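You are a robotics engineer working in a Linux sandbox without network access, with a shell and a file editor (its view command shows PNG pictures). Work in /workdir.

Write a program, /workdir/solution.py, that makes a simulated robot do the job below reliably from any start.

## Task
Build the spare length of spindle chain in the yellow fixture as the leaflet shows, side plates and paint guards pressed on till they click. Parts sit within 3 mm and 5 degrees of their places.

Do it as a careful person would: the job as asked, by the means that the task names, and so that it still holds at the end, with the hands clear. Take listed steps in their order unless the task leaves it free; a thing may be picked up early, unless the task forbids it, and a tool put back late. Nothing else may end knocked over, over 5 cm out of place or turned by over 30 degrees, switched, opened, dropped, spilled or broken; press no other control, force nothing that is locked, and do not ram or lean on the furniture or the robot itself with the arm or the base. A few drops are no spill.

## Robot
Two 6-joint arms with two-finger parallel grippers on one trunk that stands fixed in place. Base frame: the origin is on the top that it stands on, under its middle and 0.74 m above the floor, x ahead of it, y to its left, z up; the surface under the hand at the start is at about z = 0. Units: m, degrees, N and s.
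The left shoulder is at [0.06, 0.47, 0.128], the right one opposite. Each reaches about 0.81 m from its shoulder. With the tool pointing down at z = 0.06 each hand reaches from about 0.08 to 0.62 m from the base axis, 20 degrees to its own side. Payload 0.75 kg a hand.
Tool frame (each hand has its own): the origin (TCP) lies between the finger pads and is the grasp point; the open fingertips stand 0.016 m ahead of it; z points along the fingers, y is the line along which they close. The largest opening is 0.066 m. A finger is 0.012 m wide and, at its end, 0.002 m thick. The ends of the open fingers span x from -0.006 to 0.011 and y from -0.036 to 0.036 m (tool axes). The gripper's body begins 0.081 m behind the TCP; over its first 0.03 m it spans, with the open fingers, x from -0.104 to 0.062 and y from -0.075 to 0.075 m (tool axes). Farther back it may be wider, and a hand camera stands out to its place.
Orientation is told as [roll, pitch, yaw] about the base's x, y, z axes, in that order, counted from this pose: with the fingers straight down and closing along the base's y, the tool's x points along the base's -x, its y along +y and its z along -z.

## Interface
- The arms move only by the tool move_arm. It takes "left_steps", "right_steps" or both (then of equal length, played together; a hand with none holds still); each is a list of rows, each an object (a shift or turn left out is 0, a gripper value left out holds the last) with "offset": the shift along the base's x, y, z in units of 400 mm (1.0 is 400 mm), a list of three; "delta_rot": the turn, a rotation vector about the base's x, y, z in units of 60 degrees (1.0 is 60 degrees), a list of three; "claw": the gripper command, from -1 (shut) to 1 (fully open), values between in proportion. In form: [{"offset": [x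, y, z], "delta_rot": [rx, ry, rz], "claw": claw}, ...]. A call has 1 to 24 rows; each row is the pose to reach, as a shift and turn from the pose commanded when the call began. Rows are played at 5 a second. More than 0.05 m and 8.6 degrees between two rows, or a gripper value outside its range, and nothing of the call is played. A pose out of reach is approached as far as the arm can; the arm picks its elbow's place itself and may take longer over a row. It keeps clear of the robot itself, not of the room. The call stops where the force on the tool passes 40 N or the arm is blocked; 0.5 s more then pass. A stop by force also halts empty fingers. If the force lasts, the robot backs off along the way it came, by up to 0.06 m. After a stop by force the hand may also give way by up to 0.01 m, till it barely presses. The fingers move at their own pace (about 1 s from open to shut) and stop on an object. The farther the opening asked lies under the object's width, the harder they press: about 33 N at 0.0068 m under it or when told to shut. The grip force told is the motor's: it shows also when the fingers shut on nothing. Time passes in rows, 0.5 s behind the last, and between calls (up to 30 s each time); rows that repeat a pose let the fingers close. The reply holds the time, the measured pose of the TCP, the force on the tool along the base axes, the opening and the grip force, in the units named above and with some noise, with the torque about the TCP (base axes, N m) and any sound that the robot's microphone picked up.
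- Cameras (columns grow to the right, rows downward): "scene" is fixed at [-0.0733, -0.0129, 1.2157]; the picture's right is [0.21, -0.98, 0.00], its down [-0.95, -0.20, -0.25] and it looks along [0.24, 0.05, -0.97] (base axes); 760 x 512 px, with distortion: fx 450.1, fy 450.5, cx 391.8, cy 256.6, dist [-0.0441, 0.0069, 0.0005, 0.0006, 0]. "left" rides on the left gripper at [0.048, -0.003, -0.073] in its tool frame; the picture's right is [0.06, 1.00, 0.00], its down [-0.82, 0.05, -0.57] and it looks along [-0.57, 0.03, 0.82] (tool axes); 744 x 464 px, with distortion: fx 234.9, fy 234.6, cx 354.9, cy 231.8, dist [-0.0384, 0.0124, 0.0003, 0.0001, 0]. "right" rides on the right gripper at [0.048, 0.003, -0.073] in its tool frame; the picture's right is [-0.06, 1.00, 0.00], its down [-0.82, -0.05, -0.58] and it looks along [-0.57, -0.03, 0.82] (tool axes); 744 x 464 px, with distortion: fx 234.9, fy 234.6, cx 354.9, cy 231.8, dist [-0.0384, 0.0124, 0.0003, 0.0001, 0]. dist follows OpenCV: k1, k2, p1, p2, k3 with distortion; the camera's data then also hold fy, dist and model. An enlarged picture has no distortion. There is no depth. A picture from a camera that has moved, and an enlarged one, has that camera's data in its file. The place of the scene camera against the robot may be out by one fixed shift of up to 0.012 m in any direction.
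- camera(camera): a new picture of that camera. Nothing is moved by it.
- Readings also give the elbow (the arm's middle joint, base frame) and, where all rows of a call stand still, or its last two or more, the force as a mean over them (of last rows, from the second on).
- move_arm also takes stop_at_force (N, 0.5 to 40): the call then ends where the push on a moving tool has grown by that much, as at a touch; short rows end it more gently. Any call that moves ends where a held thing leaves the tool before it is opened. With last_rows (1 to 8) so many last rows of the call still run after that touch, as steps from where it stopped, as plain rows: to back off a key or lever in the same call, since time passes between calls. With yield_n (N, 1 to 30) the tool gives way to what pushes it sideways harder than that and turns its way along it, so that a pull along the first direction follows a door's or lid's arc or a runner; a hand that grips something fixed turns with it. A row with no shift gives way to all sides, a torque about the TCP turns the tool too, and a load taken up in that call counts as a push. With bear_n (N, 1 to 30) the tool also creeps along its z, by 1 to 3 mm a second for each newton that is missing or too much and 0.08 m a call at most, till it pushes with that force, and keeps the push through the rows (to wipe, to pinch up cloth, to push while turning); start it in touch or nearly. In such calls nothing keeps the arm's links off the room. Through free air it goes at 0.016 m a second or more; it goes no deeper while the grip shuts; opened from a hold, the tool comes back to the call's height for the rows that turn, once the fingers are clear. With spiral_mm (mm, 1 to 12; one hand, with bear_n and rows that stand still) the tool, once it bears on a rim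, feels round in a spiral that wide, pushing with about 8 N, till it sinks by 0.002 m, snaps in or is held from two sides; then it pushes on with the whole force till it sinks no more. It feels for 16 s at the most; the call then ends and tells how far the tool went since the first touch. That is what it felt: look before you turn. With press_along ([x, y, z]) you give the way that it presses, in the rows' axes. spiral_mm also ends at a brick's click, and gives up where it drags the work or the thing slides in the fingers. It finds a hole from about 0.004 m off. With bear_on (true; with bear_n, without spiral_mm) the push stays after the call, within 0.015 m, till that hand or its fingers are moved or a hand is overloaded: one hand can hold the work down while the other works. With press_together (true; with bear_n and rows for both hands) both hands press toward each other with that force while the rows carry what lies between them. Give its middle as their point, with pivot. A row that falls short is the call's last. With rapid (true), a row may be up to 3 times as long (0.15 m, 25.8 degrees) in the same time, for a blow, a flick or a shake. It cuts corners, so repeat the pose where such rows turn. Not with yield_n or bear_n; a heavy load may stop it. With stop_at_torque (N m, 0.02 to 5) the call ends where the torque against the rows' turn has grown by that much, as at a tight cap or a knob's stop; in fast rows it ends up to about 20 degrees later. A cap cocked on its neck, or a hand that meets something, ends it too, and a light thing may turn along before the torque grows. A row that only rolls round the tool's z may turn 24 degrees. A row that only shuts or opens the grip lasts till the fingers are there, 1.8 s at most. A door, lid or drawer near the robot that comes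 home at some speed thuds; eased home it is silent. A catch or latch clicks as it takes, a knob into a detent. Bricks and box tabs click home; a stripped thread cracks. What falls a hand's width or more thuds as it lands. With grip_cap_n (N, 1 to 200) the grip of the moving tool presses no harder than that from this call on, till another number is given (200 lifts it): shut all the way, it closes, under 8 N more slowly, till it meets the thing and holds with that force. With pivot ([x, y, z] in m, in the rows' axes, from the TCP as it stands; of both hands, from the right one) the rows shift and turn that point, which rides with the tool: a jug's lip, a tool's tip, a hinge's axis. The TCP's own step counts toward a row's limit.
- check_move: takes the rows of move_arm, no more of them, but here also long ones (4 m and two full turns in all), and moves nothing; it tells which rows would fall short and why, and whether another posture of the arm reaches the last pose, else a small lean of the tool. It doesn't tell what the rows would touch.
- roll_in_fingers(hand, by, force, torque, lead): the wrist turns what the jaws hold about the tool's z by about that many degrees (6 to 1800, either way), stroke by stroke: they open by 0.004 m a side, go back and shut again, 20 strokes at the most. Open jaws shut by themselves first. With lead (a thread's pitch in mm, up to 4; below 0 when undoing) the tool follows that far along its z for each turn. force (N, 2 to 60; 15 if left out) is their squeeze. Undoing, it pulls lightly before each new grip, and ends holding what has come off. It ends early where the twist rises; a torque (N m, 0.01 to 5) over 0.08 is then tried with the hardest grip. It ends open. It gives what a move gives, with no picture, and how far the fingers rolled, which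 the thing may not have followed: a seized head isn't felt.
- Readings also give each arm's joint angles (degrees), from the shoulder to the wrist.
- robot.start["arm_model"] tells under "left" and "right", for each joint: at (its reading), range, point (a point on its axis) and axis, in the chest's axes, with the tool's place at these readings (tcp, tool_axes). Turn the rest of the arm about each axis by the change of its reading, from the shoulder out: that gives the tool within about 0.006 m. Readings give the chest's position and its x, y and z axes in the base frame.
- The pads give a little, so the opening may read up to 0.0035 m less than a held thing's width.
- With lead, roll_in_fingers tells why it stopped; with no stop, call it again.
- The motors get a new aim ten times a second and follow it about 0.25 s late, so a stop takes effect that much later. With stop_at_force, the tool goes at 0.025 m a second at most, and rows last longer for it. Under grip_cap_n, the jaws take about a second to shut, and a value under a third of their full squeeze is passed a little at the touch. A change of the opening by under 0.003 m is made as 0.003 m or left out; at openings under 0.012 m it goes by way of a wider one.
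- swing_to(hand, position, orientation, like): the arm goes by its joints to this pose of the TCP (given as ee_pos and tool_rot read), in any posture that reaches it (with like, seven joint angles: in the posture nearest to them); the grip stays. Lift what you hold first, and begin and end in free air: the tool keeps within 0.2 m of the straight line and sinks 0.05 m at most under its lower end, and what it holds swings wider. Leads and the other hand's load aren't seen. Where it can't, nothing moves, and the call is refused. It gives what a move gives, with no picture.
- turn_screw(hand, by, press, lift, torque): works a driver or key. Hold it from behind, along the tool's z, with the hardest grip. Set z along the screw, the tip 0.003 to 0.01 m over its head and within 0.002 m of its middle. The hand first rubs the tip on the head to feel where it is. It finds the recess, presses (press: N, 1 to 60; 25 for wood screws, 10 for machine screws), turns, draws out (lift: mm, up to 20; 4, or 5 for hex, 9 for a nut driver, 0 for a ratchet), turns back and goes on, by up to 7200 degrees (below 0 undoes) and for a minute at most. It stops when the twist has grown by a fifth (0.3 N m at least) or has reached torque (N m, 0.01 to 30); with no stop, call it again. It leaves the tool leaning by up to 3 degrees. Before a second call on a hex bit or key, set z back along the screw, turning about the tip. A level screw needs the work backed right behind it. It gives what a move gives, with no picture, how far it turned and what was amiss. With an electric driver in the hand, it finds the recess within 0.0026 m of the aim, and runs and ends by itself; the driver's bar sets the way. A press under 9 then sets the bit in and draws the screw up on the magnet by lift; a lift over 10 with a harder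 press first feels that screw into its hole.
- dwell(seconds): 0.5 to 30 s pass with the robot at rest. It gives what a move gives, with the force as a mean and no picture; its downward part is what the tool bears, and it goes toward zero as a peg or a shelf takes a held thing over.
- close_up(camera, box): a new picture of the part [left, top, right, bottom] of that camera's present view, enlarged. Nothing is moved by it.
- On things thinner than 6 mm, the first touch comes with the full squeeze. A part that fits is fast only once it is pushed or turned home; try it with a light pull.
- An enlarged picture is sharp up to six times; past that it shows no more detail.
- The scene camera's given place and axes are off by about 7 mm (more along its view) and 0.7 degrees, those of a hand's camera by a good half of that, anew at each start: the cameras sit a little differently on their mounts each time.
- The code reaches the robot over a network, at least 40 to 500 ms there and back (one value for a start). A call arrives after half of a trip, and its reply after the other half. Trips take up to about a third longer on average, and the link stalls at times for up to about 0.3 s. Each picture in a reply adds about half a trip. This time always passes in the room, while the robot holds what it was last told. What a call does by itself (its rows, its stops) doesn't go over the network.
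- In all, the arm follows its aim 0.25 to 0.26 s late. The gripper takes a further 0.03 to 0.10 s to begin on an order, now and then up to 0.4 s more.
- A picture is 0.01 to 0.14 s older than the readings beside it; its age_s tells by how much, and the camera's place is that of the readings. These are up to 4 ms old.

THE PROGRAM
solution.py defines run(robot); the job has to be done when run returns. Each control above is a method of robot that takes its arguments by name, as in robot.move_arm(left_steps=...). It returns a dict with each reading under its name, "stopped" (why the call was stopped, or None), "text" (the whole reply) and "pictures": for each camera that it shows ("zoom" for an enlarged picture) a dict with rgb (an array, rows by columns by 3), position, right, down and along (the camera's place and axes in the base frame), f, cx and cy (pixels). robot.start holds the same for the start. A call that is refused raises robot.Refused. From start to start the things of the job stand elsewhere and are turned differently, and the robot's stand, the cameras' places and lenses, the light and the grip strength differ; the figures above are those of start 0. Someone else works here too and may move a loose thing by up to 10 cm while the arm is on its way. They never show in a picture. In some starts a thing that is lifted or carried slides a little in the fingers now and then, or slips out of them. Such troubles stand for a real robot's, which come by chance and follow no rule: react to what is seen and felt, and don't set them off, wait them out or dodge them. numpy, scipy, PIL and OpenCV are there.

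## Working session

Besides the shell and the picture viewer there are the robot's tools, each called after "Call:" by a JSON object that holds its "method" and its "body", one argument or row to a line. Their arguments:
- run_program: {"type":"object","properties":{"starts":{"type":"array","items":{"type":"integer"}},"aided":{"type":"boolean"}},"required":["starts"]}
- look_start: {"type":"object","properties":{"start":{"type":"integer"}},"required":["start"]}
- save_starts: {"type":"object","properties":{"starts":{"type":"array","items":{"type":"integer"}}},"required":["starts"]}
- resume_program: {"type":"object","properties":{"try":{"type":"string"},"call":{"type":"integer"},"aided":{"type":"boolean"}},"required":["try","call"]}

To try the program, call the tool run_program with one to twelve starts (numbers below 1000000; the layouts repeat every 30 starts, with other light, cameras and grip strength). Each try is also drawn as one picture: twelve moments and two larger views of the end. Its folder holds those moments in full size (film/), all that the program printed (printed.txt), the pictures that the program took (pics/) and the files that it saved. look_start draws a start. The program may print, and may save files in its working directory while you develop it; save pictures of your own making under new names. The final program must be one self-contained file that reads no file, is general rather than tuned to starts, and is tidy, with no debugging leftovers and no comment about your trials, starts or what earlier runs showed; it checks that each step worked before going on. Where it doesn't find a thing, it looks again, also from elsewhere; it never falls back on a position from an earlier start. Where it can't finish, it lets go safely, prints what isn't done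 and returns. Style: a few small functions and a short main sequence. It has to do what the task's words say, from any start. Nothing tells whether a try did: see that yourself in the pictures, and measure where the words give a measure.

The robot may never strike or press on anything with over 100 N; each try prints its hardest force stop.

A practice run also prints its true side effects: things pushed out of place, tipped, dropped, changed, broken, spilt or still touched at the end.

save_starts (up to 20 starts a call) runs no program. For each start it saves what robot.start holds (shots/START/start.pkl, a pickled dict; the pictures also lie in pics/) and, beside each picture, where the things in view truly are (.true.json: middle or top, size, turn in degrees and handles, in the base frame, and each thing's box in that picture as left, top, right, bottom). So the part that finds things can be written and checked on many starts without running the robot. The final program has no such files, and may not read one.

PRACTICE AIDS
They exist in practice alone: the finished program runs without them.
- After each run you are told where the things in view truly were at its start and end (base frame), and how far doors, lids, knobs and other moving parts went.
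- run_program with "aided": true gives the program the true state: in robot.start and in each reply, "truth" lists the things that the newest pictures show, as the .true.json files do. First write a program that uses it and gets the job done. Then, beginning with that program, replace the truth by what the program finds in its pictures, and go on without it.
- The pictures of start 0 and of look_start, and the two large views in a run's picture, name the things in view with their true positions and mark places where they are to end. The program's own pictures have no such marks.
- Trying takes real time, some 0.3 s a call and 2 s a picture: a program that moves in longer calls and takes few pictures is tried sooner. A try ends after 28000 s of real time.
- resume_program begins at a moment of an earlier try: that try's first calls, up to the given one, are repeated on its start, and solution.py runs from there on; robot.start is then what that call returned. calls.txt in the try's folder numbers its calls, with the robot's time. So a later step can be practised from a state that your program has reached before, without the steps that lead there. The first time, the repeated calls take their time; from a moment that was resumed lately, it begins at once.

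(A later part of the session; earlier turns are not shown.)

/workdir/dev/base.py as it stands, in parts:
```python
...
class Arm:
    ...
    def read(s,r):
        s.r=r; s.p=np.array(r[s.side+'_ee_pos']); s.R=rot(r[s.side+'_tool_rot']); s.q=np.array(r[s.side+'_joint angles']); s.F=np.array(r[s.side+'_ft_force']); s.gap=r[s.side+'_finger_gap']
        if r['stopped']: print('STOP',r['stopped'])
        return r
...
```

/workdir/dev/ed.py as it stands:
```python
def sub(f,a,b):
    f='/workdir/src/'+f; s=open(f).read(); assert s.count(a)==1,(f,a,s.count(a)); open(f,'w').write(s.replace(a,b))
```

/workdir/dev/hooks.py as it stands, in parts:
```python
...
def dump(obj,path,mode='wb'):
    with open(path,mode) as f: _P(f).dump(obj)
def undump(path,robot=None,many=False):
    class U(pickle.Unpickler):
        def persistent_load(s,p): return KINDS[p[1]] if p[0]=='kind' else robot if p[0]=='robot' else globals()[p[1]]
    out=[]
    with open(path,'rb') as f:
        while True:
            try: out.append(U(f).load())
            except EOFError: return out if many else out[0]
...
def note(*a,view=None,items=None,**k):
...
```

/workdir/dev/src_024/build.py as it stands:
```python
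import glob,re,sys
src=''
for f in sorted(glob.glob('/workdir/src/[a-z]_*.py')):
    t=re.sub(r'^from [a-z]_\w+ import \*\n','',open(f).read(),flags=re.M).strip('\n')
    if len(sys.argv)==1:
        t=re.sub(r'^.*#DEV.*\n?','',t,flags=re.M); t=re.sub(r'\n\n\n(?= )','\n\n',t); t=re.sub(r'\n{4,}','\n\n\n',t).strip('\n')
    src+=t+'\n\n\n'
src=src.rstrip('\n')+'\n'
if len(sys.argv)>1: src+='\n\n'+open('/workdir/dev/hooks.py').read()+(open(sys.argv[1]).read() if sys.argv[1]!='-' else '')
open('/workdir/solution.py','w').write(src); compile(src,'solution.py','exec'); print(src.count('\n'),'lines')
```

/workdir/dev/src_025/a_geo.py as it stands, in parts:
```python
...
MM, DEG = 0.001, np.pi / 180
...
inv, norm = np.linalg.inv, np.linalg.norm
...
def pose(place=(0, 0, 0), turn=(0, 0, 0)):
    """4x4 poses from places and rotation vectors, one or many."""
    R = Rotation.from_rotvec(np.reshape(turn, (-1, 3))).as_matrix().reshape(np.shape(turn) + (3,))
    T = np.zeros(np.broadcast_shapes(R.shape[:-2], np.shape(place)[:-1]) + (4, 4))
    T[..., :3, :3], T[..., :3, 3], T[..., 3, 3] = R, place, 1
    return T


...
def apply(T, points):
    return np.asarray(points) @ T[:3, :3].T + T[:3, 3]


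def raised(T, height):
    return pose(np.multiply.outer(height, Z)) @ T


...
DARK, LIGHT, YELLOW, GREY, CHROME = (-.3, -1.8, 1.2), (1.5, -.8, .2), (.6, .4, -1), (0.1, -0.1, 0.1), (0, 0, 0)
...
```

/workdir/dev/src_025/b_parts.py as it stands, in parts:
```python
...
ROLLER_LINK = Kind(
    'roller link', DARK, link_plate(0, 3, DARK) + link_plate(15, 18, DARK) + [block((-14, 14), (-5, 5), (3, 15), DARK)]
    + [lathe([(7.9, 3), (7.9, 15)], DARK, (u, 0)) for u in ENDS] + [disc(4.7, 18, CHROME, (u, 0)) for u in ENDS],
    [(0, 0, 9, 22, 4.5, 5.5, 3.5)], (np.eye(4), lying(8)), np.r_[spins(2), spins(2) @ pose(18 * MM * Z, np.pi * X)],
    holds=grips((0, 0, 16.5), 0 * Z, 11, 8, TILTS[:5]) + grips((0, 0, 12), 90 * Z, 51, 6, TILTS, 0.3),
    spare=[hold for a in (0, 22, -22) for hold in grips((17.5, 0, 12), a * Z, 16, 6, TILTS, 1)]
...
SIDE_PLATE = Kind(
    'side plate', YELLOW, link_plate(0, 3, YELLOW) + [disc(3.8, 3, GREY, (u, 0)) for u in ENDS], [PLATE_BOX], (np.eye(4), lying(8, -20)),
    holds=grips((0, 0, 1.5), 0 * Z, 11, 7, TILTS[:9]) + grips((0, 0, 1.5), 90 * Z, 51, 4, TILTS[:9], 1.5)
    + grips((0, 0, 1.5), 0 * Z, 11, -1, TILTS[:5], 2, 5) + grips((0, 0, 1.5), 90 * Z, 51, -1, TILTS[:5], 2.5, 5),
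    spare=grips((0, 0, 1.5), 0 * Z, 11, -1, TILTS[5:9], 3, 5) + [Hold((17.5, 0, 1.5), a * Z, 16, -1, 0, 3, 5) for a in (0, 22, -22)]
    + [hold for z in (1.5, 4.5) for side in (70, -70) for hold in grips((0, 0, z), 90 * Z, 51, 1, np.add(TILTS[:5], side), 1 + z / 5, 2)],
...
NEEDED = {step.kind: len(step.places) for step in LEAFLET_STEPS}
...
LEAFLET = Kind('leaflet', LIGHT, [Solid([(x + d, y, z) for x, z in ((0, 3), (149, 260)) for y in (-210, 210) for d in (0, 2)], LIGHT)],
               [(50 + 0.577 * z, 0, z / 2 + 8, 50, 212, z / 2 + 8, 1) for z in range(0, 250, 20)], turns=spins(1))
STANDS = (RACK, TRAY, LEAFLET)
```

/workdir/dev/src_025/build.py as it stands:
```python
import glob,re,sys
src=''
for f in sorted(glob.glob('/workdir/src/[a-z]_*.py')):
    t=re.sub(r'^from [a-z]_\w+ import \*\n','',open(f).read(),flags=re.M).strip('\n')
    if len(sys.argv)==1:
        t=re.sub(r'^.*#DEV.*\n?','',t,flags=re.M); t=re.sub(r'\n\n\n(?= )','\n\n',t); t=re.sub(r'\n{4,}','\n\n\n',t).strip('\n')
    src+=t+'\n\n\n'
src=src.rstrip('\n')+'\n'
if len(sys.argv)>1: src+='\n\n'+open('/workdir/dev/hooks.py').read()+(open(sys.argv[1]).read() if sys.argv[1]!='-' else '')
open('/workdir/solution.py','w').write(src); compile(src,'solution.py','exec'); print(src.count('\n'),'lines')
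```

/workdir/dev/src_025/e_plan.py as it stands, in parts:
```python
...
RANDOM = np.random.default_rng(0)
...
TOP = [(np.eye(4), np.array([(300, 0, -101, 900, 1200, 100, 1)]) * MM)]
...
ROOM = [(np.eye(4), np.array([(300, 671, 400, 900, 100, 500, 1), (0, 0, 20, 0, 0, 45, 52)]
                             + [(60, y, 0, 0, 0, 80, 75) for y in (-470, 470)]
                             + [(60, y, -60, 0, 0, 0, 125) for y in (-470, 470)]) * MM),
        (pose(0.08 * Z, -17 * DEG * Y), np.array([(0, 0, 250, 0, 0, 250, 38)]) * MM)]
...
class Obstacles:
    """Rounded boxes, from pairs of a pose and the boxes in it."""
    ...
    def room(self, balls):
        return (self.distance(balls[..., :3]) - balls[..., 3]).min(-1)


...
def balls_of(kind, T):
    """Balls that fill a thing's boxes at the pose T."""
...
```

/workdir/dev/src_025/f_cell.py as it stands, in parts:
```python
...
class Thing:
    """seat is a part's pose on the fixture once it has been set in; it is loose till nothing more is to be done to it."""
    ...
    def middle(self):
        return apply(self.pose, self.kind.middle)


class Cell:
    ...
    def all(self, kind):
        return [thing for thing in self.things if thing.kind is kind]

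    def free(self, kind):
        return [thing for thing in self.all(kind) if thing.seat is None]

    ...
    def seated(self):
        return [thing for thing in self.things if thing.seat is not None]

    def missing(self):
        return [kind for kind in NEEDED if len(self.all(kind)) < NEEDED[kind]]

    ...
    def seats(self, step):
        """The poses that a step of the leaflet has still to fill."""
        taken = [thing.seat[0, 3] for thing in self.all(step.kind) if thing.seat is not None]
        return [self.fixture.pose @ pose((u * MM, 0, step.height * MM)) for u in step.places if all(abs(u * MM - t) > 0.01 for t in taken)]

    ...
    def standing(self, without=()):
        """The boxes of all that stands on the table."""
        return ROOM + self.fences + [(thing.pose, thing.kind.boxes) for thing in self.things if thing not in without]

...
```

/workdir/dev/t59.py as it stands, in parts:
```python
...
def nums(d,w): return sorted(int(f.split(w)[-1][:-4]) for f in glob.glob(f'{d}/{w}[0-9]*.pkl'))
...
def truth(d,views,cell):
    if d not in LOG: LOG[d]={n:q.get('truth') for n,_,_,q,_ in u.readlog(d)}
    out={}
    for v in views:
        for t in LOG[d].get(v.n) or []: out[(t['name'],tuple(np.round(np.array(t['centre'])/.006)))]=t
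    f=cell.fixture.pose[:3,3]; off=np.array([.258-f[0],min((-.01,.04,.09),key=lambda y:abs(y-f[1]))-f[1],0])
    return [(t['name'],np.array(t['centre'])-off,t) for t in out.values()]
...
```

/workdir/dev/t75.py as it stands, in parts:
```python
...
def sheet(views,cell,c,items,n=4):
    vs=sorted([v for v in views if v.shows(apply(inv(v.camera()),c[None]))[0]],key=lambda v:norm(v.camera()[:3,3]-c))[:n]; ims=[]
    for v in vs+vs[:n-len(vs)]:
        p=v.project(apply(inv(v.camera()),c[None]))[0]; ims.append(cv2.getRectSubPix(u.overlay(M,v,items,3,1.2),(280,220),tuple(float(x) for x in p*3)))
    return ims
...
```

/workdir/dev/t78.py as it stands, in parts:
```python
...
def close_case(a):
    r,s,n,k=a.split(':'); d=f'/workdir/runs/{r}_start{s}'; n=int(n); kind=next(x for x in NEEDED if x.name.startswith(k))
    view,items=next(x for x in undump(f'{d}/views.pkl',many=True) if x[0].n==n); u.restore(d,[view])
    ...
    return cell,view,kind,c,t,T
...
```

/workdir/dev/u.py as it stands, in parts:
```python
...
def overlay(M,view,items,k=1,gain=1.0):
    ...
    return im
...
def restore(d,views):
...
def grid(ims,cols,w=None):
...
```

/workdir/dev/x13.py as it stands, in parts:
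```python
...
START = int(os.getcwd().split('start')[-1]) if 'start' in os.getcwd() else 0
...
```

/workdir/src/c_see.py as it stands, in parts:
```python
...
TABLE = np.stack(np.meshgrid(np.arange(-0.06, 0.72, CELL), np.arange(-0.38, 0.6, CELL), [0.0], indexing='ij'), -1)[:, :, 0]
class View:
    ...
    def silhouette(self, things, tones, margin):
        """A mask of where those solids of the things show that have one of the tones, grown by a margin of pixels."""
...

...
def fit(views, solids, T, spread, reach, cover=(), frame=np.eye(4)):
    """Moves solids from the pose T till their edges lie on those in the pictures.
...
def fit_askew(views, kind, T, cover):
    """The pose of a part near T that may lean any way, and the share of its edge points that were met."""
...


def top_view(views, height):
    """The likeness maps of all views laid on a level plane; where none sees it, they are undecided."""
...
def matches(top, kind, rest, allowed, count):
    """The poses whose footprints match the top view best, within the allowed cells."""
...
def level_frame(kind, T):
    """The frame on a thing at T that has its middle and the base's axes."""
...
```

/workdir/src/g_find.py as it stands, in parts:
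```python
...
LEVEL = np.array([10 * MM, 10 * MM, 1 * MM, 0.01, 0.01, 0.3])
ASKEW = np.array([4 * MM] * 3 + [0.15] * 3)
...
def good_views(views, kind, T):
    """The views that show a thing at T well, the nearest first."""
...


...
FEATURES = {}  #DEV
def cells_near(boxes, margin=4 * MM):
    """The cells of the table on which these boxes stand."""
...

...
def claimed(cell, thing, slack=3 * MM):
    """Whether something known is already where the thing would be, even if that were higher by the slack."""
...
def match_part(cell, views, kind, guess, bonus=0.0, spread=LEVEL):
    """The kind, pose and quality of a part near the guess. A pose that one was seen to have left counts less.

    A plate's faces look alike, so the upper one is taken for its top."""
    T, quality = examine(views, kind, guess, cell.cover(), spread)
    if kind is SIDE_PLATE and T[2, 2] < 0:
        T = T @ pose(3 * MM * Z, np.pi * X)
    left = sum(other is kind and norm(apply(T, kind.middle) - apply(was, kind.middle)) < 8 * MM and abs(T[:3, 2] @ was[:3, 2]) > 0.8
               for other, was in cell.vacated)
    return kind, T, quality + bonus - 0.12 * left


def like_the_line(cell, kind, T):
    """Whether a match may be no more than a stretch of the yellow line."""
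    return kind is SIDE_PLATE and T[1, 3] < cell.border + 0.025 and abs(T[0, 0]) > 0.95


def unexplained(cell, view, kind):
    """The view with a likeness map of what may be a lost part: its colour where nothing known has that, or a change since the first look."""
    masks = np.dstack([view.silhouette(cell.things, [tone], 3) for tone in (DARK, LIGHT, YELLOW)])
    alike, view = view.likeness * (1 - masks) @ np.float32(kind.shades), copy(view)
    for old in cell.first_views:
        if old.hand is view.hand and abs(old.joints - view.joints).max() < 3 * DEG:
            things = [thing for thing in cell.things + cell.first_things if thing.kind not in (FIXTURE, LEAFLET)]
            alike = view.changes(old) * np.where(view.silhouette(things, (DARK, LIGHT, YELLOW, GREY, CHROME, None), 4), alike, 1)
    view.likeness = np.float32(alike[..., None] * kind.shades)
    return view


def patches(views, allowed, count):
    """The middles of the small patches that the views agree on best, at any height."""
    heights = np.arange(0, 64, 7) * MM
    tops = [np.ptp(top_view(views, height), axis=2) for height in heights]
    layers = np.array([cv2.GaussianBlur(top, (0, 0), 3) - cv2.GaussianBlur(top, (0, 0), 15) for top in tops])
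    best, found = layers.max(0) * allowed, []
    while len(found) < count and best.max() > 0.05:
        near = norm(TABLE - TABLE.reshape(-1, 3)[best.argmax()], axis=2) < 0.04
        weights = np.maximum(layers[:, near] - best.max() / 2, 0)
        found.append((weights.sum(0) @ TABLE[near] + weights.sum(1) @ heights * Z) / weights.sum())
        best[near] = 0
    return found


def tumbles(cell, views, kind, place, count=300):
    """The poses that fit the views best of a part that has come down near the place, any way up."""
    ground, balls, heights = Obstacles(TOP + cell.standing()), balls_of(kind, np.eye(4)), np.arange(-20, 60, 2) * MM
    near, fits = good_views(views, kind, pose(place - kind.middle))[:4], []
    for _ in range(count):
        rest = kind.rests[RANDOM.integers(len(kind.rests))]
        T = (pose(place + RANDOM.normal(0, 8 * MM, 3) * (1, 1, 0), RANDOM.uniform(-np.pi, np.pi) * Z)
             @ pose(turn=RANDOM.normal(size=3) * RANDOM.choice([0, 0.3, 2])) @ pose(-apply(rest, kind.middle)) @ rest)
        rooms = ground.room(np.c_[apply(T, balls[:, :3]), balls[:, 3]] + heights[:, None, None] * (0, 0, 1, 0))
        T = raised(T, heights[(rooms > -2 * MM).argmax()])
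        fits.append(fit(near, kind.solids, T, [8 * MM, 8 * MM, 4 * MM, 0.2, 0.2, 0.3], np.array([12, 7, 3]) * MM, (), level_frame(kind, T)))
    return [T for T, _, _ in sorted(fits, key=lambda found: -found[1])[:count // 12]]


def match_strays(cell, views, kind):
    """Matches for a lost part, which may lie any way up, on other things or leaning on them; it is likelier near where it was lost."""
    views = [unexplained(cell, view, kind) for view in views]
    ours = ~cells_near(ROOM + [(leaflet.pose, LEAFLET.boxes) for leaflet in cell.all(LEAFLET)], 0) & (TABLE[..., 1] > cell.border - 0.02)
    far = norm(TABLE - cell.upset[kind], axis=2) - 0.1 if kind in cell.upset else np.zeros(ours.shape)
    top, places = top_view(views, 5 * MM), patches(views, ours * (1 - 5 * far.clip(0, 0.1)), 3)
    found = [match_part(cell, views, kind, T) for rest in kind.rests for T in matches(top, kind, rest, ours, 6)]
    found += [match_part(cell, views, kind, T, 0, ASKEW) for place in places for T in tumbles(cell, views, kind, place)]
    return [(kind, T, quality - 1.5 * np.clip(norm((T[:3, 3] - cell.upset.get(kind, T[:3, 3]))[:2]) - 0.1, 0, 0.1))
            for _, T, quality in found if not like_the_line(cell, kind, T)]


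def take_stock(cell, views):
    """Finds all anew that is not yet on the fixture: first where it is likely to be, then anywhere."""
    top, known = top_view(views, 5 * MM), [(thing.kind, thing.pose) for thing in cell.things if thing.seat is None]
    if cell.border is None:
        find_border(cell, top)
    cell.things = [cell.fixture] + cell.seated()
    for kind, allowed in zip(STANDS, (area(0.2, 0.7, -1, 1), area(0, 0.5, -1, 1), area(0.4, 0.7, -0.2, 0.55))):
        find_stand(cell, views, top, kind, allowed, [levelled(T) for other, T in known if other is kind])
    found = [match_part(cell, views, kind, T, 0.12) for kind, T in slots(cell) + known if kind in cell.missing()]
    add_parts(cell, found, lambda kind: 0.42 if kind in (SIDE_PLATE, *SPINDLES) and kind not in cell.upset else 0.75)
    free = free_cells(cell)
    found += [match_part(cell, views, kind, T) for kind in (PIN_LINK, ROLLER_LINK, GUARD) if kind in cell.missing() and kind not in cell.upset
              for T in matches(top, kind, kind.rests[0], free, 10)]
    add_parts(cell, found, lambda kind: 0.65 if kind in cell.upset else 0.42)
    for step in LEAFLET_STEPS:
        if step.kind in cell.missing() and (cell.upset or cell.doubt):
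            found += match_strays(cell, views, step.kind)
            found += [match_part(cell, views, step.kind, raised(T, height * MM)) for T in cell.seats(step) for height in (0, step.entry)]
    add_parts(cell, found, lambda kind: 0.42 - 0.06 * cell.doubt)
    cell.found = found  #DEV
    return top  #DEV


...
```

```bash
cd /workdir && cat dev/t59.py dev/t71.py; for s in 120 121 122 123 124 125 126 127 128 129 130 131; do echo -n "$s: "; grep -E " (DROP|FLIP|stock) " runs/025_start$s/notes.txt | awk '{ if ($3=="stock") printf "%s ", $1; else printf "| %s %s %s: ", $3, $4, $1}' | cut -c1-220; echo; done
```

```text
"""finder test: t59.py [-p] START:SURVEYCALL ...   |  t59.py list"""
import sys; sys.path.insert(0,'/workdir/dev')
from t55 import *
from sol import *
import u
R=os.environ.get('RUN','022')
def nums(d,w): return sorted(int(f.split(w)[-1][:-4]) for f in glob.glob(f'{d}/{w}[0-9]*.pkl'))
LOG={}
def truth(d,views,cell):
    if d not in LOG: LOG[d]={n:q.get('truth') for n,_,_,q,_ in u.readlog(d)}
    out={}
    for v in views:
        for t in LOG[d].get(v.n) or []: out[(t['name'],tuple(np.round(np.array(t['centre'])/.006)))]=t
    f=cell.fixture.pose[:3,3]; off=np.array([.258-f[0],min((-.01,.04,.09),key=lambda y:abs(y-f[1]))-f[1],0])
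    return [(t['name'],np.array(t['centre'])-off,t) for t in out.values()]
def case(s,n,pics=True):
    d=f'/workdir/runs/{R}_start{s}'; after,views=undump(f'{d}/survey{n}.pkl')
    if pics: u.restore(d,views)
    cell=undump(f'{d}/cell{max(k for k in nums(d,"cell") if k<views[0].n)}.pkl'); cell.hands=after.hands
    for k in after.upset[len(cell.upset):]:
        gone=[t for t in cell.free(k)]; v=[T for kk,T in cell.vacated if kk is k]
        if gone: cell.lose(min(gone,key=lambda t:norm(t.pose-v[-1]) if v else 0))
    return d,cell,after,views,truth(d,views,after)
def judge(cell,tr):
    bad=[]
    for k in set(cell.upset):
        for name,c,t in tr:
            if name==k.name and not any(norm(x.middle()-c)<.008 for x in cell.seated()):
                near=min(cell.free(k),key=lambda x:norm(x.middle()-c),default=None); e=None if near is None else (near.middle()-c)*1000
                if e is None or norm(e[:2])>5 or abs(e[2])>3: bad.append(f"{name[:4]}@{np.round(c*1000)} size{np.round(np.array(t['size'])*1000)} "+('MISSING' if e is None or norm(e)>30 else f'err{np.round(e)} q{near.quality:.2f} up{near.pose[2,2]:.2f}'))
    return bad
if __name__=='__main__':
    if sys.argv[1]=='list':
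        for d in sorted(glob.glob(f'/workdir/runs/{R}_start*')):
            s=d.split('start')[-1]; seen=set()
            for n in nums(d,'survey'):
                _,cell,after,views,tr=case(s,n,False); b=judge(after,tr); key=tuple(x[:20] for x in b)
                if b and key not in seen: print(f'{s}:{n}',*b)
                seen.add(key)
    else:
        ims=[]; show_pics='-p' in sys.argv
        for a in [x for x in sys.argv[1:] if x[0]!='-']:
            s,n=a.split(':'); d,cell,after,views,tr=case(s,int(n)); t0=time.time(); take_stock(cell,views); b=judge(cell,tr)
            print(a,'%d views %.0fs'%(len(views),time.time()-t0),'OK' if not b else b)
            kind=cell.upset[-1]
            if b and '-q' not in sys.argv:
                top=[]
                for k,T,q in sorted([f for f in cell.found if f[0] is kind],key=lambda f:-f[2]):
                    m=apply(T,k.middle)
                    if all(norm(m-x)>.006 for x in top) and len(top)<5 and not any(norm(m-t.middle())<.012 for t in cell.seated()): top.append(m); print('     %.2f'%q,np.round(m*1000),'up%.2f'%T[2,2],'USED'*any(t.pose is T for t in cell.things),'claimed'*bool(claimed(cell,Thing(k,T))))
            if show_pics:
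                cs=[c for name,c,t in tr if name==kind.name and not any(norm(x.middle()-c)<.008 for x in cell.seated())]
                c=max(cs,key=lambda c:min([norm(t.middle()-c) for t in cell.free(kind)]+[1]))
                vs=sorted([v for v in views if v.shows(apply(inv(v.camera()),c[None]))[0]],key=lambda v:norm(v.camera()[:3,3]-c))[:5]
                for v in vs+vs[:5-len(vs)]:
                    p=v.project(apply(inv(v.camera()),c[None]))[0]; im=u.overlay(M,v,[(t.kind.solids,t.pose) for t in cell.free(kind)],3,1.2)
                    ims.append(cv2.getRectSubPix(im,(230,190),tuple(float(x) for x in p*3)))
        if ims: u.grid(ims,5)
"""features of all stray candidates on the data of run 024"""
import sys; sys.path.insert(0,'/workdir/dev')
from t69 import *
if __name__=='__main__':
    C=[tuple(map(int,a.split(':'))) for a in sys.argv[1:]] if ':' in sys.argv[1] else sorted(tuple(map(int,f[10:-4].split('_'))) for f in glob.glob('/tmp/blob_*.pkl'))[int(sys.argv[1])::2]
    for s,k in C:
        cell,views,before,old,kind,where,c,t=load(s,k); cell.first_views,cell.first_things=old,before.things; t0=time.time()
        F=match_strays(cell,views,kind); ground=Obstacles(TOP+cell.standing())
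        R=[]
        for _,T,q in F:
            m=apply(T,kind.middle); ok,e,dt=verdict(kind,T,c,t); b=max([x for p,x in cell.strengths if norm((p-m)[:2])<.025]+[0])
            R.append(dict(q=q,f=FEATURES[T.tobytes()],blob=b,ok=ok,e=e,dt=dt,claimed=bool(claimed(cell,Thing(kind,T))),room=ground.room(balls_of(kind,T)),flew=norm((m-where)[:2]),T=T))
        pickle.dump((kind.name,t,R,time.time()-t0,[float(abs(v.joints-o.joints).max()/DEG) for v,o in zip(views,old)]),open(f'/tmp/feat_{s}_{k}.pkl','wb'))
120: 27 | DROP pin 37: 63 85 | FLIP True 293: 316 525 | DROP silver 575: 

121: 27 | DROP roller 133: 159 | DROP side 303: 329 392 441 490 518 550 608 664 777 | DROP black 929: 956 

122: 27 | DROP pin 80: 106 | DROP side 335: 361 420 465 510 558 607 656 706 758 806 857 902 953 981 1005 1033 1056 1102 

123: 27 | DROP roller 103: 129 183 240 268 | DROP side 451: 478 | DROP silver 550: 576 735 853 943 

124: 27 | DROP pin 96: | DROP side 317: 344 | DROP black 508: 

125: 27 | DROP roller 125: 151 200 | DROP side 347: 373 480 | DROP paint 602: 628 684 794 

126: 27 | FLIP True 211: 235 340 390 450 471 516 563 608 654 704 751 801 846 891 938 983 

127: 27 | DROP roller 156: 182 | DROP side 268: 295 

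128: 27 | DROP pin 84: 112 162 207 258 309 337 359 382 405 450 500 549 577 601 624 647 692 738 791 842 892 

129: 27 116 | DROP roller 168: 194 | DROP side 308: 335 357 494 561 584 607 630 676 722 769 815 861 905 952 998 1054 1101 1150 1196 

130: 27 87 111 156 179 204 228 275 320 367 413 465 515 | DROP pin 555: 582 632 681 733 | DROP side 917: 998 1062 1109 1157 1208 1255 1305 1357 1385 1406 1429 1452 1502 1554 1582 1606 1634 1657 1683 1706 1755 

131: 27 | DROP roller 163: 190 | DROP paint 547: 623 651 716 
```

```bash
cd /workdir && cat > dev/t80.py <<'EOF'
"""stray finder benchmark: t80.py [-p] [-v] RUN:START:SURVEY ... | t80.py all K (every 2nd from K)"""
import sys; sys.path.insert(0,'/workdir/dev')
from t59 import *
from t75 import sheet
ALL='120:63 120:316 121:159 121:329 121:392 121:441 121:956 122:106 122:361 122:420 123:129 123:478 123:576 124:344 125:151 125:373 125:628 126:235 126:450 127:182 127:295 128:112 129:194 129:335 130:87 130:582 130:998 130:1062 131:190 131:623'.split()
def load(a):
    r,s,n=(['025']+a.split(':'))[-3:]; d=f'/workdir/runs/{r}_start{s}'; cell,views=undump(f'{d}/survey{n}.pkl')
    before=undump(f'{d}/cell{max(k for k in nums(d,"cell") if k<views[0].n)}.pkl'); tr=truth(d,views,cell)
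    keep=[t for t in before.things if t.seat is None and (t.kind in STANDS or t.kind in NEEDED and any(nm==t.kind.name and norm(c-t.middle())<.008 for nm,c,_ in tr))]
    cell.things=[cell.fixture]+cell.seated()+keep
    u.restore(d,views+cell.first_views); return d,cell,views,tr
def strays(cell,tr):
    return [(k,c,t) for k in cell.missing() for nm,c,t in tr if nm==k.name and not any(norm(x.middle()-c)<.008 for x in cell.all(k))]
if __name__=='__main__':
    import resource; ims=[]; A=[x for x in sys.argv[1:] if x[0]!='-']
    for a in (ALL[int(A[1])::2] if A[0]=='all' else A):
        d,cell,views,tr=load(a); S=strays(cell,tr); t0=time.time(); take_stock(cell,views); line=''
        for kind,c,t in S:
            near=min(cell.free(kind),key=lambda x:norm(x.middle()-c),default=None); e=np.full(3,99.) if near is None else (near.middle()-c)*1000
            tilt=0 if near is None else np.degrees(np.arccos(near.pose[2,2].clip(-1,1))); tt=t.get('tilt',0); sym=kind in(SIDE_PLATE,ROLLER_LINK)
            dt=abs((min(tilt,180-tilt) if sym else tilt)-(min(tt,180-tt) if sym else tt)); ok=norm(e[:2])<5 and abs(e[2])<3.5 and dt<12
            line+=f" | {'ok ' if ok else 'BAD'} {kind.name[:4]}{np.round(c*1000).astype(int)} t{tt:.0f} "+('none' if norm(e)>30 else f'e{np.round(e).astype(int)} dt{dt:.0f} q{near.quality:.2f}')
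            F=sorted([f for f in cell.found if f[0] is kind and not any(norm(apply(f[1],kind.middle)-x.middle())<.012 for x in cell.all(kind) if x is not near or norm(e)<12)],key=lambda f:-f[2])
            F=[f for f in F if norm(apply(f[1],kind.middle)-c)>.02 and not claimed(cell,Thing(kind,f[1]))][:1]
            line+=''.join(f' false q{q:.2f}{np.round(apply(T,kind.middle)*1000).astype(int)}' for _,T,q in F)
            if not ok and '-v' in sys.argv:
                for k,T,q in sorted([f for f in cell.found if f[0] is kind and norm(apply(f[1],kind.middle)-c)<.02],key=lambda f:-f[2])[:3]:
                    line+='\n       %.2f %s tilt%.0f %s %s'%(q,np.round((apply(T,k.middle)-c)*1000),np.degrees(np.arccos(T[2,2])),np.round(FEATURES.get(T.tobytes(),[0]),2),'claimed'*bool(claimed(cell,Thing(k,T))))
            if '-p' in sys.argv and not ok: ims+=sheet(views,cell,c,[(t.kind.solids,t.pose) for t in cell.free(kind)])
        print(a,'%dv %.0fs %dMB'%(len(views),time.time()-t0,resource.getrusage(0).ru_maxrss/1024)+line,flush=True)
    if ims: u.grid(ims,4)
EOF
head -12 dev/t55.py; cat dev/sol.py 2>/dev/null | head; python3 - <<'EOF'
import sys; sys.path.insert(0,'/workdir/dev')
from ed import sub
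s=open('/workdir/src/g_find.py').read()
a=s.index('def unexplained'); b=s.index('def patches')
s=s[:a]+'''def unexplained(cell, view):
    """The view with no likeness where something known has that colour."""
    likeness, view = view.likeness, copy(view)
    view.likeness = likeness * (1 - np.dstack([view.silhouette(cell.things, [tone], 3) for tone in (DARK, LIGHT, YELLOW)]))
    return view


def changed(cell, view, kind):
    """The view with a likeness map of what may be a lost part: a change since the first look, in its colour where things stand."""
    alike, view = view.likeness @ np.uint8(kind.shades), copy(view)
    for old in cell.first_views:
        if old.hand is view.hand and abs(old.joints - view.joints).max() < 3 * DEG:
            things = [thing for thing in cell.things + cell.first_things if thing.kind is not LEAFLET]
            alike = view.changes(old) * np.where(view.silhouette(things, (DARK, LIGHT, YELLOW, GREY, CHROME, None), 4), alike, 100)
    view.likeness = np.uint8(alike[..., None] * kind.shades)
    return view


'''+s[b:]
a=s.index('def tumbles'); b=s.index('def take_stock')
s=s[:a]+'''def tumbles(cell, views, kind, place, count=300):
    """The poses that fit the views best of a part that has come down on the place, any way up."""
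    ground, balls, heights = Obstacles(TOP + cell.standing()), balls_of(kind, np.eye(4)), np.arange(-30, 60, 2) * MM
    near, fits = good_views(views, kind, pose(place - kind.middle))[:4], []
    for _ in range(count):
        rest = kind.rests[RANDOM.integers(len(kind.rests))]
        point = kind.middle + RANDOM.random() * (balls[RANDOM.integers(len(balls)), :3] - kind.middle)
        T = (pose(place + RANDOM.normal(0, 6 * MM, 3) * (1, 1, 0), RANDOM.uniform(-np.pi, np.pi) * Z)
             @ pose(turn=RANDOM.normal(size=3) * RANDOM.choice([0, 0.3, 2])) @ pose(-apply(rest, point)) @ rest)
        rooms = ground.room(np.c_[apply(T, balls[:, :3]), balls[:, 3]] + heights[:, None, None] * (0, 0, 1, 0))
        T = raised(T, heights[(rooms > -2 * MM).argmax()])
        fits.append(fit(near, kind.solids, T, [8 * MM, 8 * MM, 4 * MM, 0.2, 0.2, 0.3], np.array([12, 7, 3]) * MM, (), level_frame(kind, T)))
    return [T for T, _, _ in sorted(fits, key=lambda found: -found[1])[:count // 12]]


def match_strays(cell, views, kind):
    """Matches for a lost part, which may lie any way up, on other things or leaning on them; it is likelier near where it was lost."""
    views = [unexplained(cell, view) for view in views]
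    changes, ground = [changed(cell, view, kind) for view in views], Obstacles(TOP + cell.standing())
    ours = ~cells_near(ROOM + [(leaflet.pose, LEAFLET.boxes) for leaflet in cell.all(LEAFLET)], 0) & (TABLE[..., 1] > cell.border - 0.02)
    far = norm(TABLE - cell.upset[kind], axis=2) - 0.1 if kind in cell.upset else np.zeros(ours.shape)
    top, places = top_view(changes, 5 * MM), patches(changes, ours * (1 - 5 * far.clip(0, 0.1)), 3)
    found = [match_part(cell, views, kind, T) for rest in kind.rests for T in matches(top, kind, rest, ours, 6)]
    found += [match_part(cell, views, kind, T, 0, ASKEW) for place in places for T in tumbles(cell, views, kind, place)]
    return [(kind, T, quality - 1.5 * np.clip(norm((T[:3, 3] - cell.upset.get(kind, T[:3, 3]))[:2]) - 0.1, 0, 0.1)
             - 20 * max(abs(ground.room(balls_of(kind, T)) + 0.5 * MM) - 1.5 * MM, 0))
            for _, T, quality in found if not like_the_line(cell, kind, T)]


def match_seats(cell, views, step):
    """Matches for a lost part that has come down on its seat or on the pins over it; among like colours only edges tell."""
    kind, cover = step.kind, [(thing.kind.solids, thing.pose) for thing in [cell.fixture] + cell.seated()]
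    fits = [fit(good_views(views, kind, T)[:6], kind.solids, T, LEVEL / 3, np.array([5, 3, 2]) * MM, cover, level_frame(kind, T))
            for seat in cell.seats(step) for T in raised(seat, np.array([0, 0.5, 1]) * step.entry * MM)]
    note('seats', kind.name, np.array([score * 100 for _, score, _ in fits]))  #DEV
    cell.seat_scores = [score for _, score, _ in fits]  #DEV
    return [(kind, T, score - 0.08) for T, score, _ in fits]


'''+s[b:]
open('/workdir/src/g_find.py','w').write(s)
sub('g_find.py','''            found += match_strays(cell, views, step.kind)
            found += [match_part(cell, views, step.kind, raised(T, height * MM)) for T in cell.seats(step) for height in (0, step.entry)]
''','''            found += match_strays(cell, views, step.kind) + match_seats(cell, views, step)
''')
EOF
python3 src/build.py - && (timeout 570 python3 dev/t80.py all 0 > /tmp/a0.txt 2>&1 & timeout 570 python3 dev/t80.py all 1 > /tmp/a1.txt 2>&1; wait); sort /tmp/a0.txt /tmp/a1.txt | cut -c1-200
```

```text
"""offline planning test: t55.py RUN:START[:CALL] ..."""
import sys,os,glob,time,subprocess,importlib.util
import numpy as np
def module():
    src=''
    import re
    for f in sorted(glob.glob('/workdir/src/[a-z]_*.py')): src+=re.sub(r'^from [a-z]_\w+ import \*\n','',open(f).read(),flags=re.M)+'\n\n'
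    p='/tmp/sol_%d.py'%os.getpid(); open(p,'w').write(src+open('/workdir/dev/hooks.py').read())
    sp=importlib.util.spec_from_file_location('sol',p); M=importlib.util.module_from_spec(sp); sys.modules['sol']=M; sp.loader.exec_module(M); return M
M=module()
def cell_of(a):
    r,s,*c=a.split(':'); d=f'/workdir/runs/{r}_start{s}'
1822 lines
120:316 10v 72s 271MB | BAD side[  70 -165    2] t180 none false q0.26[256  85  35] | BAD silv[ 438 -143   89] t0 e[-5 -3 -1] dt0 q0.61
120:63 10v 69s 269MB | ok  pin [ 52 160  23] t0 e[ 2  3 -1] dt2 q0.61 false q0.26[260 158  35]
121:159 10v 97s 309MB | ok  roll[348 190  12] t90 e[ 1  0 -2] dt1 q0.65 false q0.51[263  59  24]
121:329 10v 78s 313MB | ok  side[ 259 -100   12] t180 e[-1  2 -1] dt1 q0.56 false q0.27[267  90  35]
121:392 10v 68s 316MB | ok  side[261 -94  12] t180 e[ 0  1 -1] dt1 q0.67 false q0.27[ 268 -115   23]
121:441 20v 95s 386MB | BAD side[261 -94  12] t180 e[0 1 2] dt34 q0.65 false q0.26[ 268 -116   23]
121:956 10v 55s 318MB | ok  blac[212 -65  14] t84 e[-1  1 -1] dt0 q0.70 false q0.24[262 116 103]
122:106 10v 85s 386MB | ok  pin [289  51  15] t89 e[ 0 -1  0] dt0 q0.53 false q0.29[256 -87  41]
122:361 10v 58s 336MB | BAD side[236  56  14] t180 none false q0.25[263  56  47]
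122:420 20v 70s 387MB | BAD side[234  31  14] t180 none false q0.64[ 509 -301   13]
123:129 10v 77s 350MB | BAD roll[375  53   9] t180 e[-1 -1  5] dt14 q0.65 false q0.53[254   2  24]
123:478 10v 76s 387MB | ok  side[157 101   2] t0 e[0 1 0] dt4 q0.80 false q0.29[263 109  47] | ok  silv[ 417 -153   89] t0 e[-2 -1 -1] dt0 q0.56 | ok  silv[ 409 -202   89] t0 e[-1 -1 -1] dt1 q0.66 | o
123:576 10v 84s 350MB | ok  silv[309  99   8] t93 e[1 0 0] dt0 q0.57 false q0.31[297 116  13]
124:344 10v 68s 387MB | BAD side[201  66   2] t0 e[0 0 0] dt26 q0.80 false q0.25[250  61  47]
```

```bash
cd /workdir && python3 - <<'EOF'
import sys; sys.path.insert(0,'/workdir/dev')
from ed import sub
s=open('/workdir/src/g_find.py').read()
a=s.index('def tumbles'); b=s.index('def take_stock')
s=s[:a]+'''def tumbles(views, ground, kind, place, lean, spread):
    """The poses that fit the views best of a part that has come down on the place, leaning by about so much."""
    balls, heights = balls_of(kind, np.eye(4)), np.arange(-30, 60) * MM
    near, fits = good_views(views, kind, pose(place - kind.middle))[:4], []
    for _ in range(100 if lean else 40):
        rest = kind.rests[RANDOM.integers(len(kind.rests))]
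        point = kind.middle + RANDOM.random() * (balls[RANDOM.integers(len(balls)), :3] - kind.middle)
        T = (pose(place + RANDOM.normal(0, 6 * MM, 3) * (1, 1, 0), RANDOM.uniform(-np.pi, np.pi) * Z)
             @ pose(turn=RANDOM.normal(0, lean, 3)) @ pose(-apply(rest, point)) @ rest)
        rooms = ground.room(np.c_[apply(T, balls[:, :3]), balls[:, 3]] + heights[:, None, None] * (0, 0, 1, 0))
        T = raised(T, heights[(rooms > -1.5 * MM).argmax()])
        fits.append(fit(near, kind.solids, T, 2 * spread, np.array([12, 7, 3]) * MM, (), level_frame(kind, T)))
    return [T for T, _, _ in sorted(fits, key=lambda found: -found[1])[:len(fits) // 12]]


def match_strays(cell, views, kind):
    """Matches for a lost part, which may lie any way up, on other things or leaning on them.

    One is the likelier the nearer it is to where the part was lost, and if it neither floats nor sinks in."""
    views = [unexplained(cell, view) for view in views]
    changes, ground = [changed(cell, view, kind) for view in views], Obstacles(TOP + ROOM + [(t.pose, t.kind.boxes) for t in cell.things])
    ours = ~cells_near(ROOM + [(leaflet.pose, LEAFLET.boxes) for leaflet in cell.all(LEAFLET)], 0) & (TABLE[..., 1] > cell.border - 0.02)
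    far = norm(TABLE - cell.upset[kind], axis=2) - 0.1 if kind in cell.upset else np.zeros(ours.shape)
    top, places = top_view(changes, 5 * MM), patches(changes, ours * (1 - 5 * far.clip(0, 0.1)), 3)
    found = [match_part(cell, views, kind, T) for rest in kind.rests for T in matches(top, kind, rest, ours, 6)]
    found += [match_part(cell, views, kind, T, -0.06 * bool(lean), spread) for lean, spread in ((0, LEVEL), (0.3, ASKEW), (2, ASKEW))
              for place in places for T in tumbles(views, ground, kind, place, lean, spread)]
    cell.cands = [(T, q, FEATURES.get(T.tobytes()), ground.room(balls_of(kind, T)), norm((T[:3, 3] - cell.upset.get(kind, T[:3, 3]))[:2]), like_the_line(cell, kind, T), bool(claimed(cell, Thing(kind, T)))) for _, T, q in found]  #DEV
    return [(kind, T, quality - 1.5 * np.clip(norm((T[:3, 3] - cell.upset.get(kind, T[:3, 3]))[:2]) - 0.1, 0, 0.1)
             - 20 * max(abs(ground.room(balls_of(kind, T)) + 0.5 * MM) - 1.5 * MM, 0))
            for _, T, quality in found if not like_the_line(cell, kind, T)]


def match_seats(cell, views, step):
    """Matches for a lost part that has come down on a seat or on the pins over it. A plate has the fixture's colour, so only its edges tell."""
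    kind, cover = step.kind, [(thing.kind.solids, thing.pose) for thing in [cell.fixture] + cell.seated()]
    guesses = [raised(seat, share * step.entry * MM) for seat in cell.seats(step) for share in (0, 0.5, 1)]
    if kind is not SIDE_PLATE:
        return [match_part(cell, views, kind, T) for T in guesses]
    fits = [fit(good_views(views, kind, T)[:6], kind.solids, T, LEVEL / 3, np.array([5, 3, 2]) * MM, cover, level_frame(kind, T)) for T in guesses]
    return [(kind, T, score - 0.06) for T, score, _ in fits]


'''+s[b:]
open('/workdir/src/g_find.py','w').write(s)
sub('g_find.py','''    return kind is SIDE_PLATE and T[1, 3] < cell.border + 0.025 and abs(T[0, 0]) > 0.95''','''    return kind is SIDE_PLATE and T[1, 3] < cell.border + 0.01 + 0.015 * (abs(T[1, 0]) < 0.3)''')
sub('g_find.py','''        T = T @ pose(3 * MM * Z, np.pi * X)
''','''        FEATURES[(T @ pose(3 * MM * Z, np.pi * X)).tobytes()] = FEATURES[T.tobytes()]  #DEV
        T = T @ pose(3 * MM * Z, np.pi * X)
''')
s=open('/workdir/dev/t80.py').read()
s=s.replace("        print(a,'%dv","        pickle.dump(([(k.name,c,t) for k,c,t in S],getattr(cell,'cands',[])),open('/tmp/cand_%s.pkl'%a,'wb'))\n        print(a,'%dv")
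s=s.replace("for kind,c,t in S:","for kind,c,t in [x for x in S if x[0] is list(cell.upset)[-1] or x[0] in cell.missing()]:")
open('/workdir/dev/t80.py','w').write(s)
EOF
timeout 300 python3 dev/t80.py -v 120:316 128:112 2>&1 | cut -c1-200 & timeout 300 python3 dev/t80.py -v 130:87 126:450 124:344 2>&1 | cut -c1-200; wait
```

```text
120:316 10v 75s 273MB | BAD side[  70 -165    2] t180 none false q0.28[256  85  35]
       0.34 [-3.  4. -1.] tilt0 [0.43 0.26 3.   1.  ] 
       0.34 [-3.  3. -1.] tilt0 [0.42 0.26 3.   1.  ] 
       0.34 [-3.  3. -1.] tilt0 [0.42 0.26 3.   1.  ] 
128:112 10v 78s 299MB | BAD pin [216 -11  12] t113 none false q0.18[222 -14  31]
       0.32 [-3.  1.  3.] tilt96 [0.39 0.32 6.   1.  ] 
       0.31 [-3.  1.  3.] tilt96 [0.4  0.32 6.   1.  ] 
       0.29 [ 3. -0.  2.] tilt117 [0.47 0.23 6.   0.  ] 
130:87 10v 71s 319MB | BAD pin [213  44  12] t113 none false q0.22[230  42  36]
       0.28 [-2. -1.  4.] tilt96 [0.38 0.22 8.   1.  ] 
       0.28 [-3. -1.  3.] tilt97 [0.38 0.24 8.   1.  ] 
       0.28 [-3. -1.  4.] tilt96 [0.38 0.23 8.   1.  ] 
126:450 10v 69s 322MB | ok  side[254 165  35] t180 e[ 0 -1  0] dt0 q0.50 false q0.35[254 166  59]
124:344 10v 55s 329MB | ok  side[201  66   2] t0 e[0 0 0] dt0 q0.79 false q0.27[250  61  47]
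```

```bash
cd /workdir && grep -E " spot " runs/025_start128/notes.txt | tail -8 | cut -c1-120; grep -E " spot " runs/025_start130/notes.txt | head -12 | cut -c1-120; grep -E " spot " runs/025_start131/notes.txt | awk '$1>560 && $1<660' | cut -c1-120; ls runs/025_start128/ | grep -v -E "^(cell|survey)" | head -40 | tr '\n' ' '
```

```text
115 253s spot pin link 0.19 step=[-1.0 -1.0 -0.3 0.4 0.1 -0.1]
210 497s spot pin link 0.21 step=[0.2 4.5 1.4 -0.5 -0.2 -3.4]
261 630s spot pin link 0.28 step=[2.2 -3.4 3.5 0.1 1.5 1.0]
452 1209s spot pin link 0.13 step=[-5.0 5.0 -1.5 1.4 2.1 0.9]
502 1357s spot pin link 0.06 step=[-5.7 -8.1 -9.4 -2.5 5.7 -2.8]
794 2278s spot pin link 0.00 step=[-0.3 -1.7 1.9 -0.2 -0.4 -0.3]
844 2429s spot pin link 0.09 step=[3.7 7.7 9.8 -7.2 -5.7 4.4]
894 2576s spot pin link 0.13 step=[-8.8 13.7 8.6 6.0 8.0 -4.8]
29 77s spot pin link 0.66 step=[-0.9 1.5 0.6 -0.2 0.4 -0.6]
32 80s spot pin link 0.62 step=[0.2 0.2 -0.6 0.1 0.0 0.0]
55 124s spot pin link 0.58 step=[0.7 0.6 0.2 -0.7 -0.3 -0.7]
58 127s spot pin link 0.61 step=[-0.0 0.1 -0.4 0.1 -0.0 0.1]
114 297s spot pin link 0.59 step=[-1.1 0.5 1.1 -0.1 -0.3 -0.5]
117 301s spot pin link 0.62 step=[-0.1 0.2 0.0 0.1 -0.0 0.0]
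417 1196s spot pin link 0.15 step=[-1.4 1.5 2.4 -0.1 -0.3 2.0]
467 1344s spot pin link 0.16 step=[0.8 0.5 0.4 0.6 3.5 -6.1]
519 1500s spot pin link 0.32 step=[-0.1 -2.6 4.8 1.2 -6.3 -3.0]
522 1505s spot pin link 0.36 step=[-1.9 3.4 1.2 0.2 -0.5 -0.1]
533 1532s spot pin link 0.45 step=[-2.2 -0.8 -0.7 -0.2 -0.4 -0.2]
536 1537s spot pin link 0.66 step=[1.8 1.4 0.1 -0.1 0.4 0.0]
561 923s spot paint guard 0.51 step=[-0.7 0.0 4.3 -0.3 0.2 -0.1]
564 926s spot paint guard 0.48 step=[-0.5 0.2 0.3 0.1 0.2 0.2]
583 954s spot paint guard 0.59 step=[0.5 -0.3 3.7 -0.0 0.1 0.0]
585 956s spot paint guard 0.63 step=[-0.1 -0.2 0.0 0.0 0.0 0.0]
599 979s spot paint guard 0.29 step=[-0.5 -1.3 -11.4 0.4 0.1 0.0]
654 1142s spot paint guard 0.52 step=[0.6 1.3 0.8 0.2 0.3 0.0]
657 1144s spot paint guard 0.48 step=[-0.1 0.5 -0.5 0.0 0.5 -0.0]
calls.txt film film.png log.pkl notes.txt o0030.jpg o0033.jpg o0038.jpg o0039.jpg o0041.jpg o0045.jpg o0048.jpg o0051.jpg o0054.jpg o0059.jpg o0060.jpg o0062.jpg o0066.jpg o0069.jpg o0072.jpg o0075.jpg o0080.jpg o0081.jpg o0083.jpg o0115.jpg o0210.jpg o0261.jpg o0452.jpg o0502.jpg o0794.jpg o0844.jpg o0894.jpg pics printed.txt solution.py views.pkl 
```

```bash
cd /workdir && rm -f pics/m.png && python3 - <<'EOF'
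import sys; sys.path.insert(0,'/workdir/dev')
import u, numpy as np
from PIL import Image
fs=['128/o0115','128/o0261','130/o0417','130/o0519','130/o0522','131/o0599']
u.grid([np.array(Image.open(f'/workdir/runs/025_start{f}.jpg')) for f in fs],3,500)
EOF
```

```text
(no output)
```

View /workdir/pics/m.png

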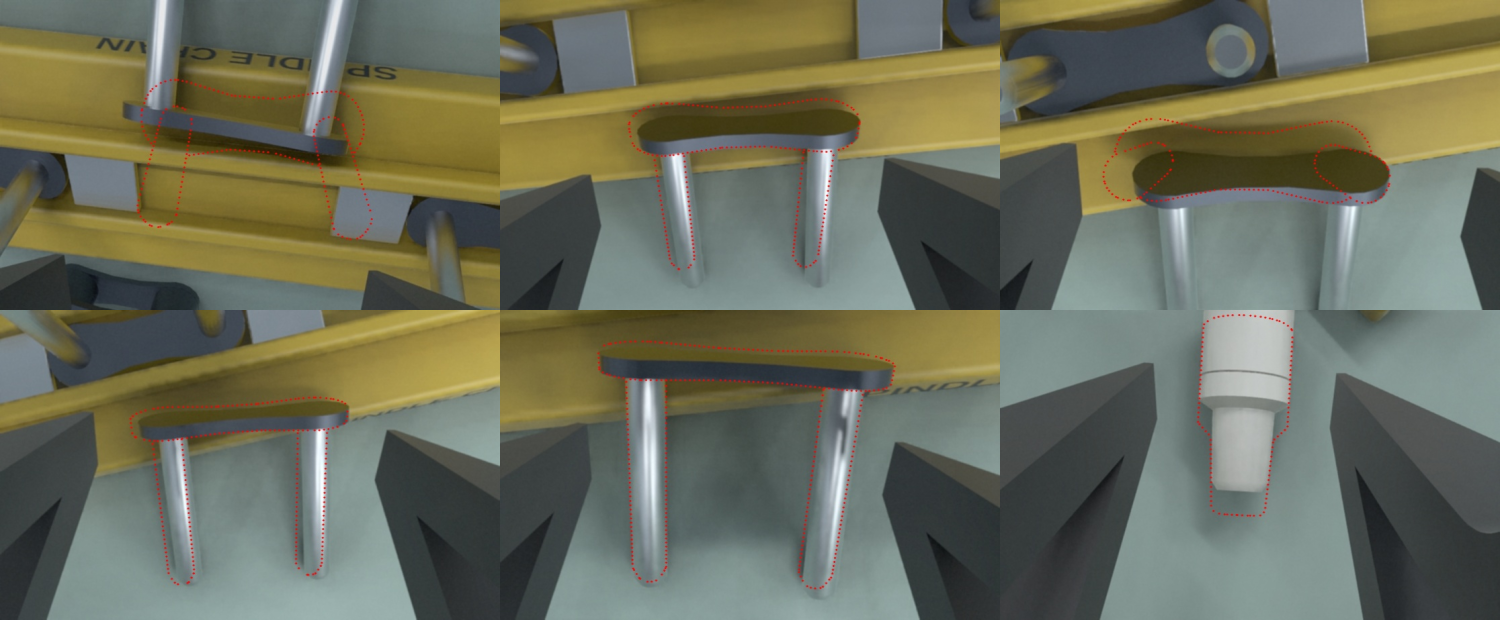

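```bash
cd /workdir && python3 - <<'EOF'
import sys; sys.path.insert(0,'/workdir/dev')
from ed import sub
sub('g_find.py','''    found = [match_part(cell, views, kind, T) for rest in kind.rests for T in matches(top, kind, rest, ours, 6)]
    found += [match_part(cell, views, kind, T, -0.06 * bool(lean), spread) for lean, spread in ((0, LEVEL), (0.3, ASKEW), (2, ASKEW))
''','''    found = [match_part(cell, views, kind, T, 0.13) for rest in kind.rests for T in matches(top, kind, rest, ours, 6)]
    found += [match_part(cell, views, kind, T, 0.09 if lean else 0.13, spread) for lean, spread in ((0, LEVEL), (0.3, ASKEW), (2, ASKEW))
''')
EOF
(nohup sh -c 'python3 dev/t80.py -v all 0 > /tmp/a0.txt 2>&1; python3 dev/t80.py -v all 1 > /tmp/a1.txt 2>&1' >/dev/null 2>&1 &)
cat > dev/t81.py <<'EOF'
"""askew refit in recorded close views"""
import sys; sys.path.insert(0,'/workdir/dev')
from t78 import *
ims=[]
for a in sys.argv[1:]:
    cell,view,kind,c,t,T0=close_case('025:'+a); t0=time.time(); ground=Obstacles(TOP+cell.standing())
    _,s0,_=fit([view],kind.solids,T0,[1e-4]*6,np.array([1])*MM)
    T,s=fit_askew([view],kind,T0,())
    tilt=lambda T:np.degrees(np.arccos(T[2,2]))
    print(a,'true tilt',t['tilt'],'| before %.2f'%s0,np.round((apply(T0,kind.middle)-c)*1000),'%.0f'%tilt(T0),'| after %.2f'%s,np.round((apply(T,kind.middle)-c)*1000),'%.0f room %.1f'%(tilt(T),ground.room(balls_of(kind,T))*1000),'%.0fs'%(time.time()-t0))
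    ims.append(u.overlay(M,view,[(kind.solids,T)],1,1.2))
u.grid(ims,4,380)
EOF
rm -f pics/m.png; timeout 500 python3 dev/t81.py 128:261:pin 128:210:pin 130:519:pin 130:417:pin 128:115:pin 121:395:sid 121:444:sid 131:600:pai 2>&1 | tail -12; python3 - <<'EOF'
import re
for s in (121,131): print([l.split()[0] for l in open(f'/workdir/runs/025_start{s}/notes.txt') if ' spot ' in l and float(l.split(' step')[0].split()[-1])<.4])
EOF
```

```text
128:210:pin true tilt 113 | before 0.21 [19. -5. 27.] 18 | after 0.25 [19. -5. 28.] 15 room -4.5 1s
130:519:pin true tilt 113 | before 0.30 [-3. -2.  2.] 117 | after 0.36 [-5. -2. -4.] 101 room -4.5 0s
130:417:pin true tilt 0 | before 0.16 [-22. -20.   5.] 6 | after 0.20 [-20. -18.  13.] 5 room 4.9 0s
128:115:pin true tilt 113 | before 0.18 [18.  5. 24.] 10 | after 0.24 [21.  2. 17.] 21 room -6.3 0s
Traceback (most recent call last):
  File "/workdir/dev/t81.py", line 6, in <module>
    cell,view,kind,c,t,T0=close_case('025:'+a); t0=time.time(); ground=Obstacles(TOP+cell.standing())
                          ~~~~~~~~~~^^^^^^^^^^
  File "/workdir/dev/t78.py", line 8, in close_case
    view,items=next(x for x in undump(f'{d}/views.pkl',many=True) if x[0].n==n); u.restore(d,[view])
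               ~~~~^^^^^^^^^^^^^^^^^^^^^^^^^^^^^^^^^^^^^^^^^^^^^^^^^^^^^^^^^^^^
StopIteration
['394', '443', '523', '553', '556', '746']
['193', '599', '692']
```

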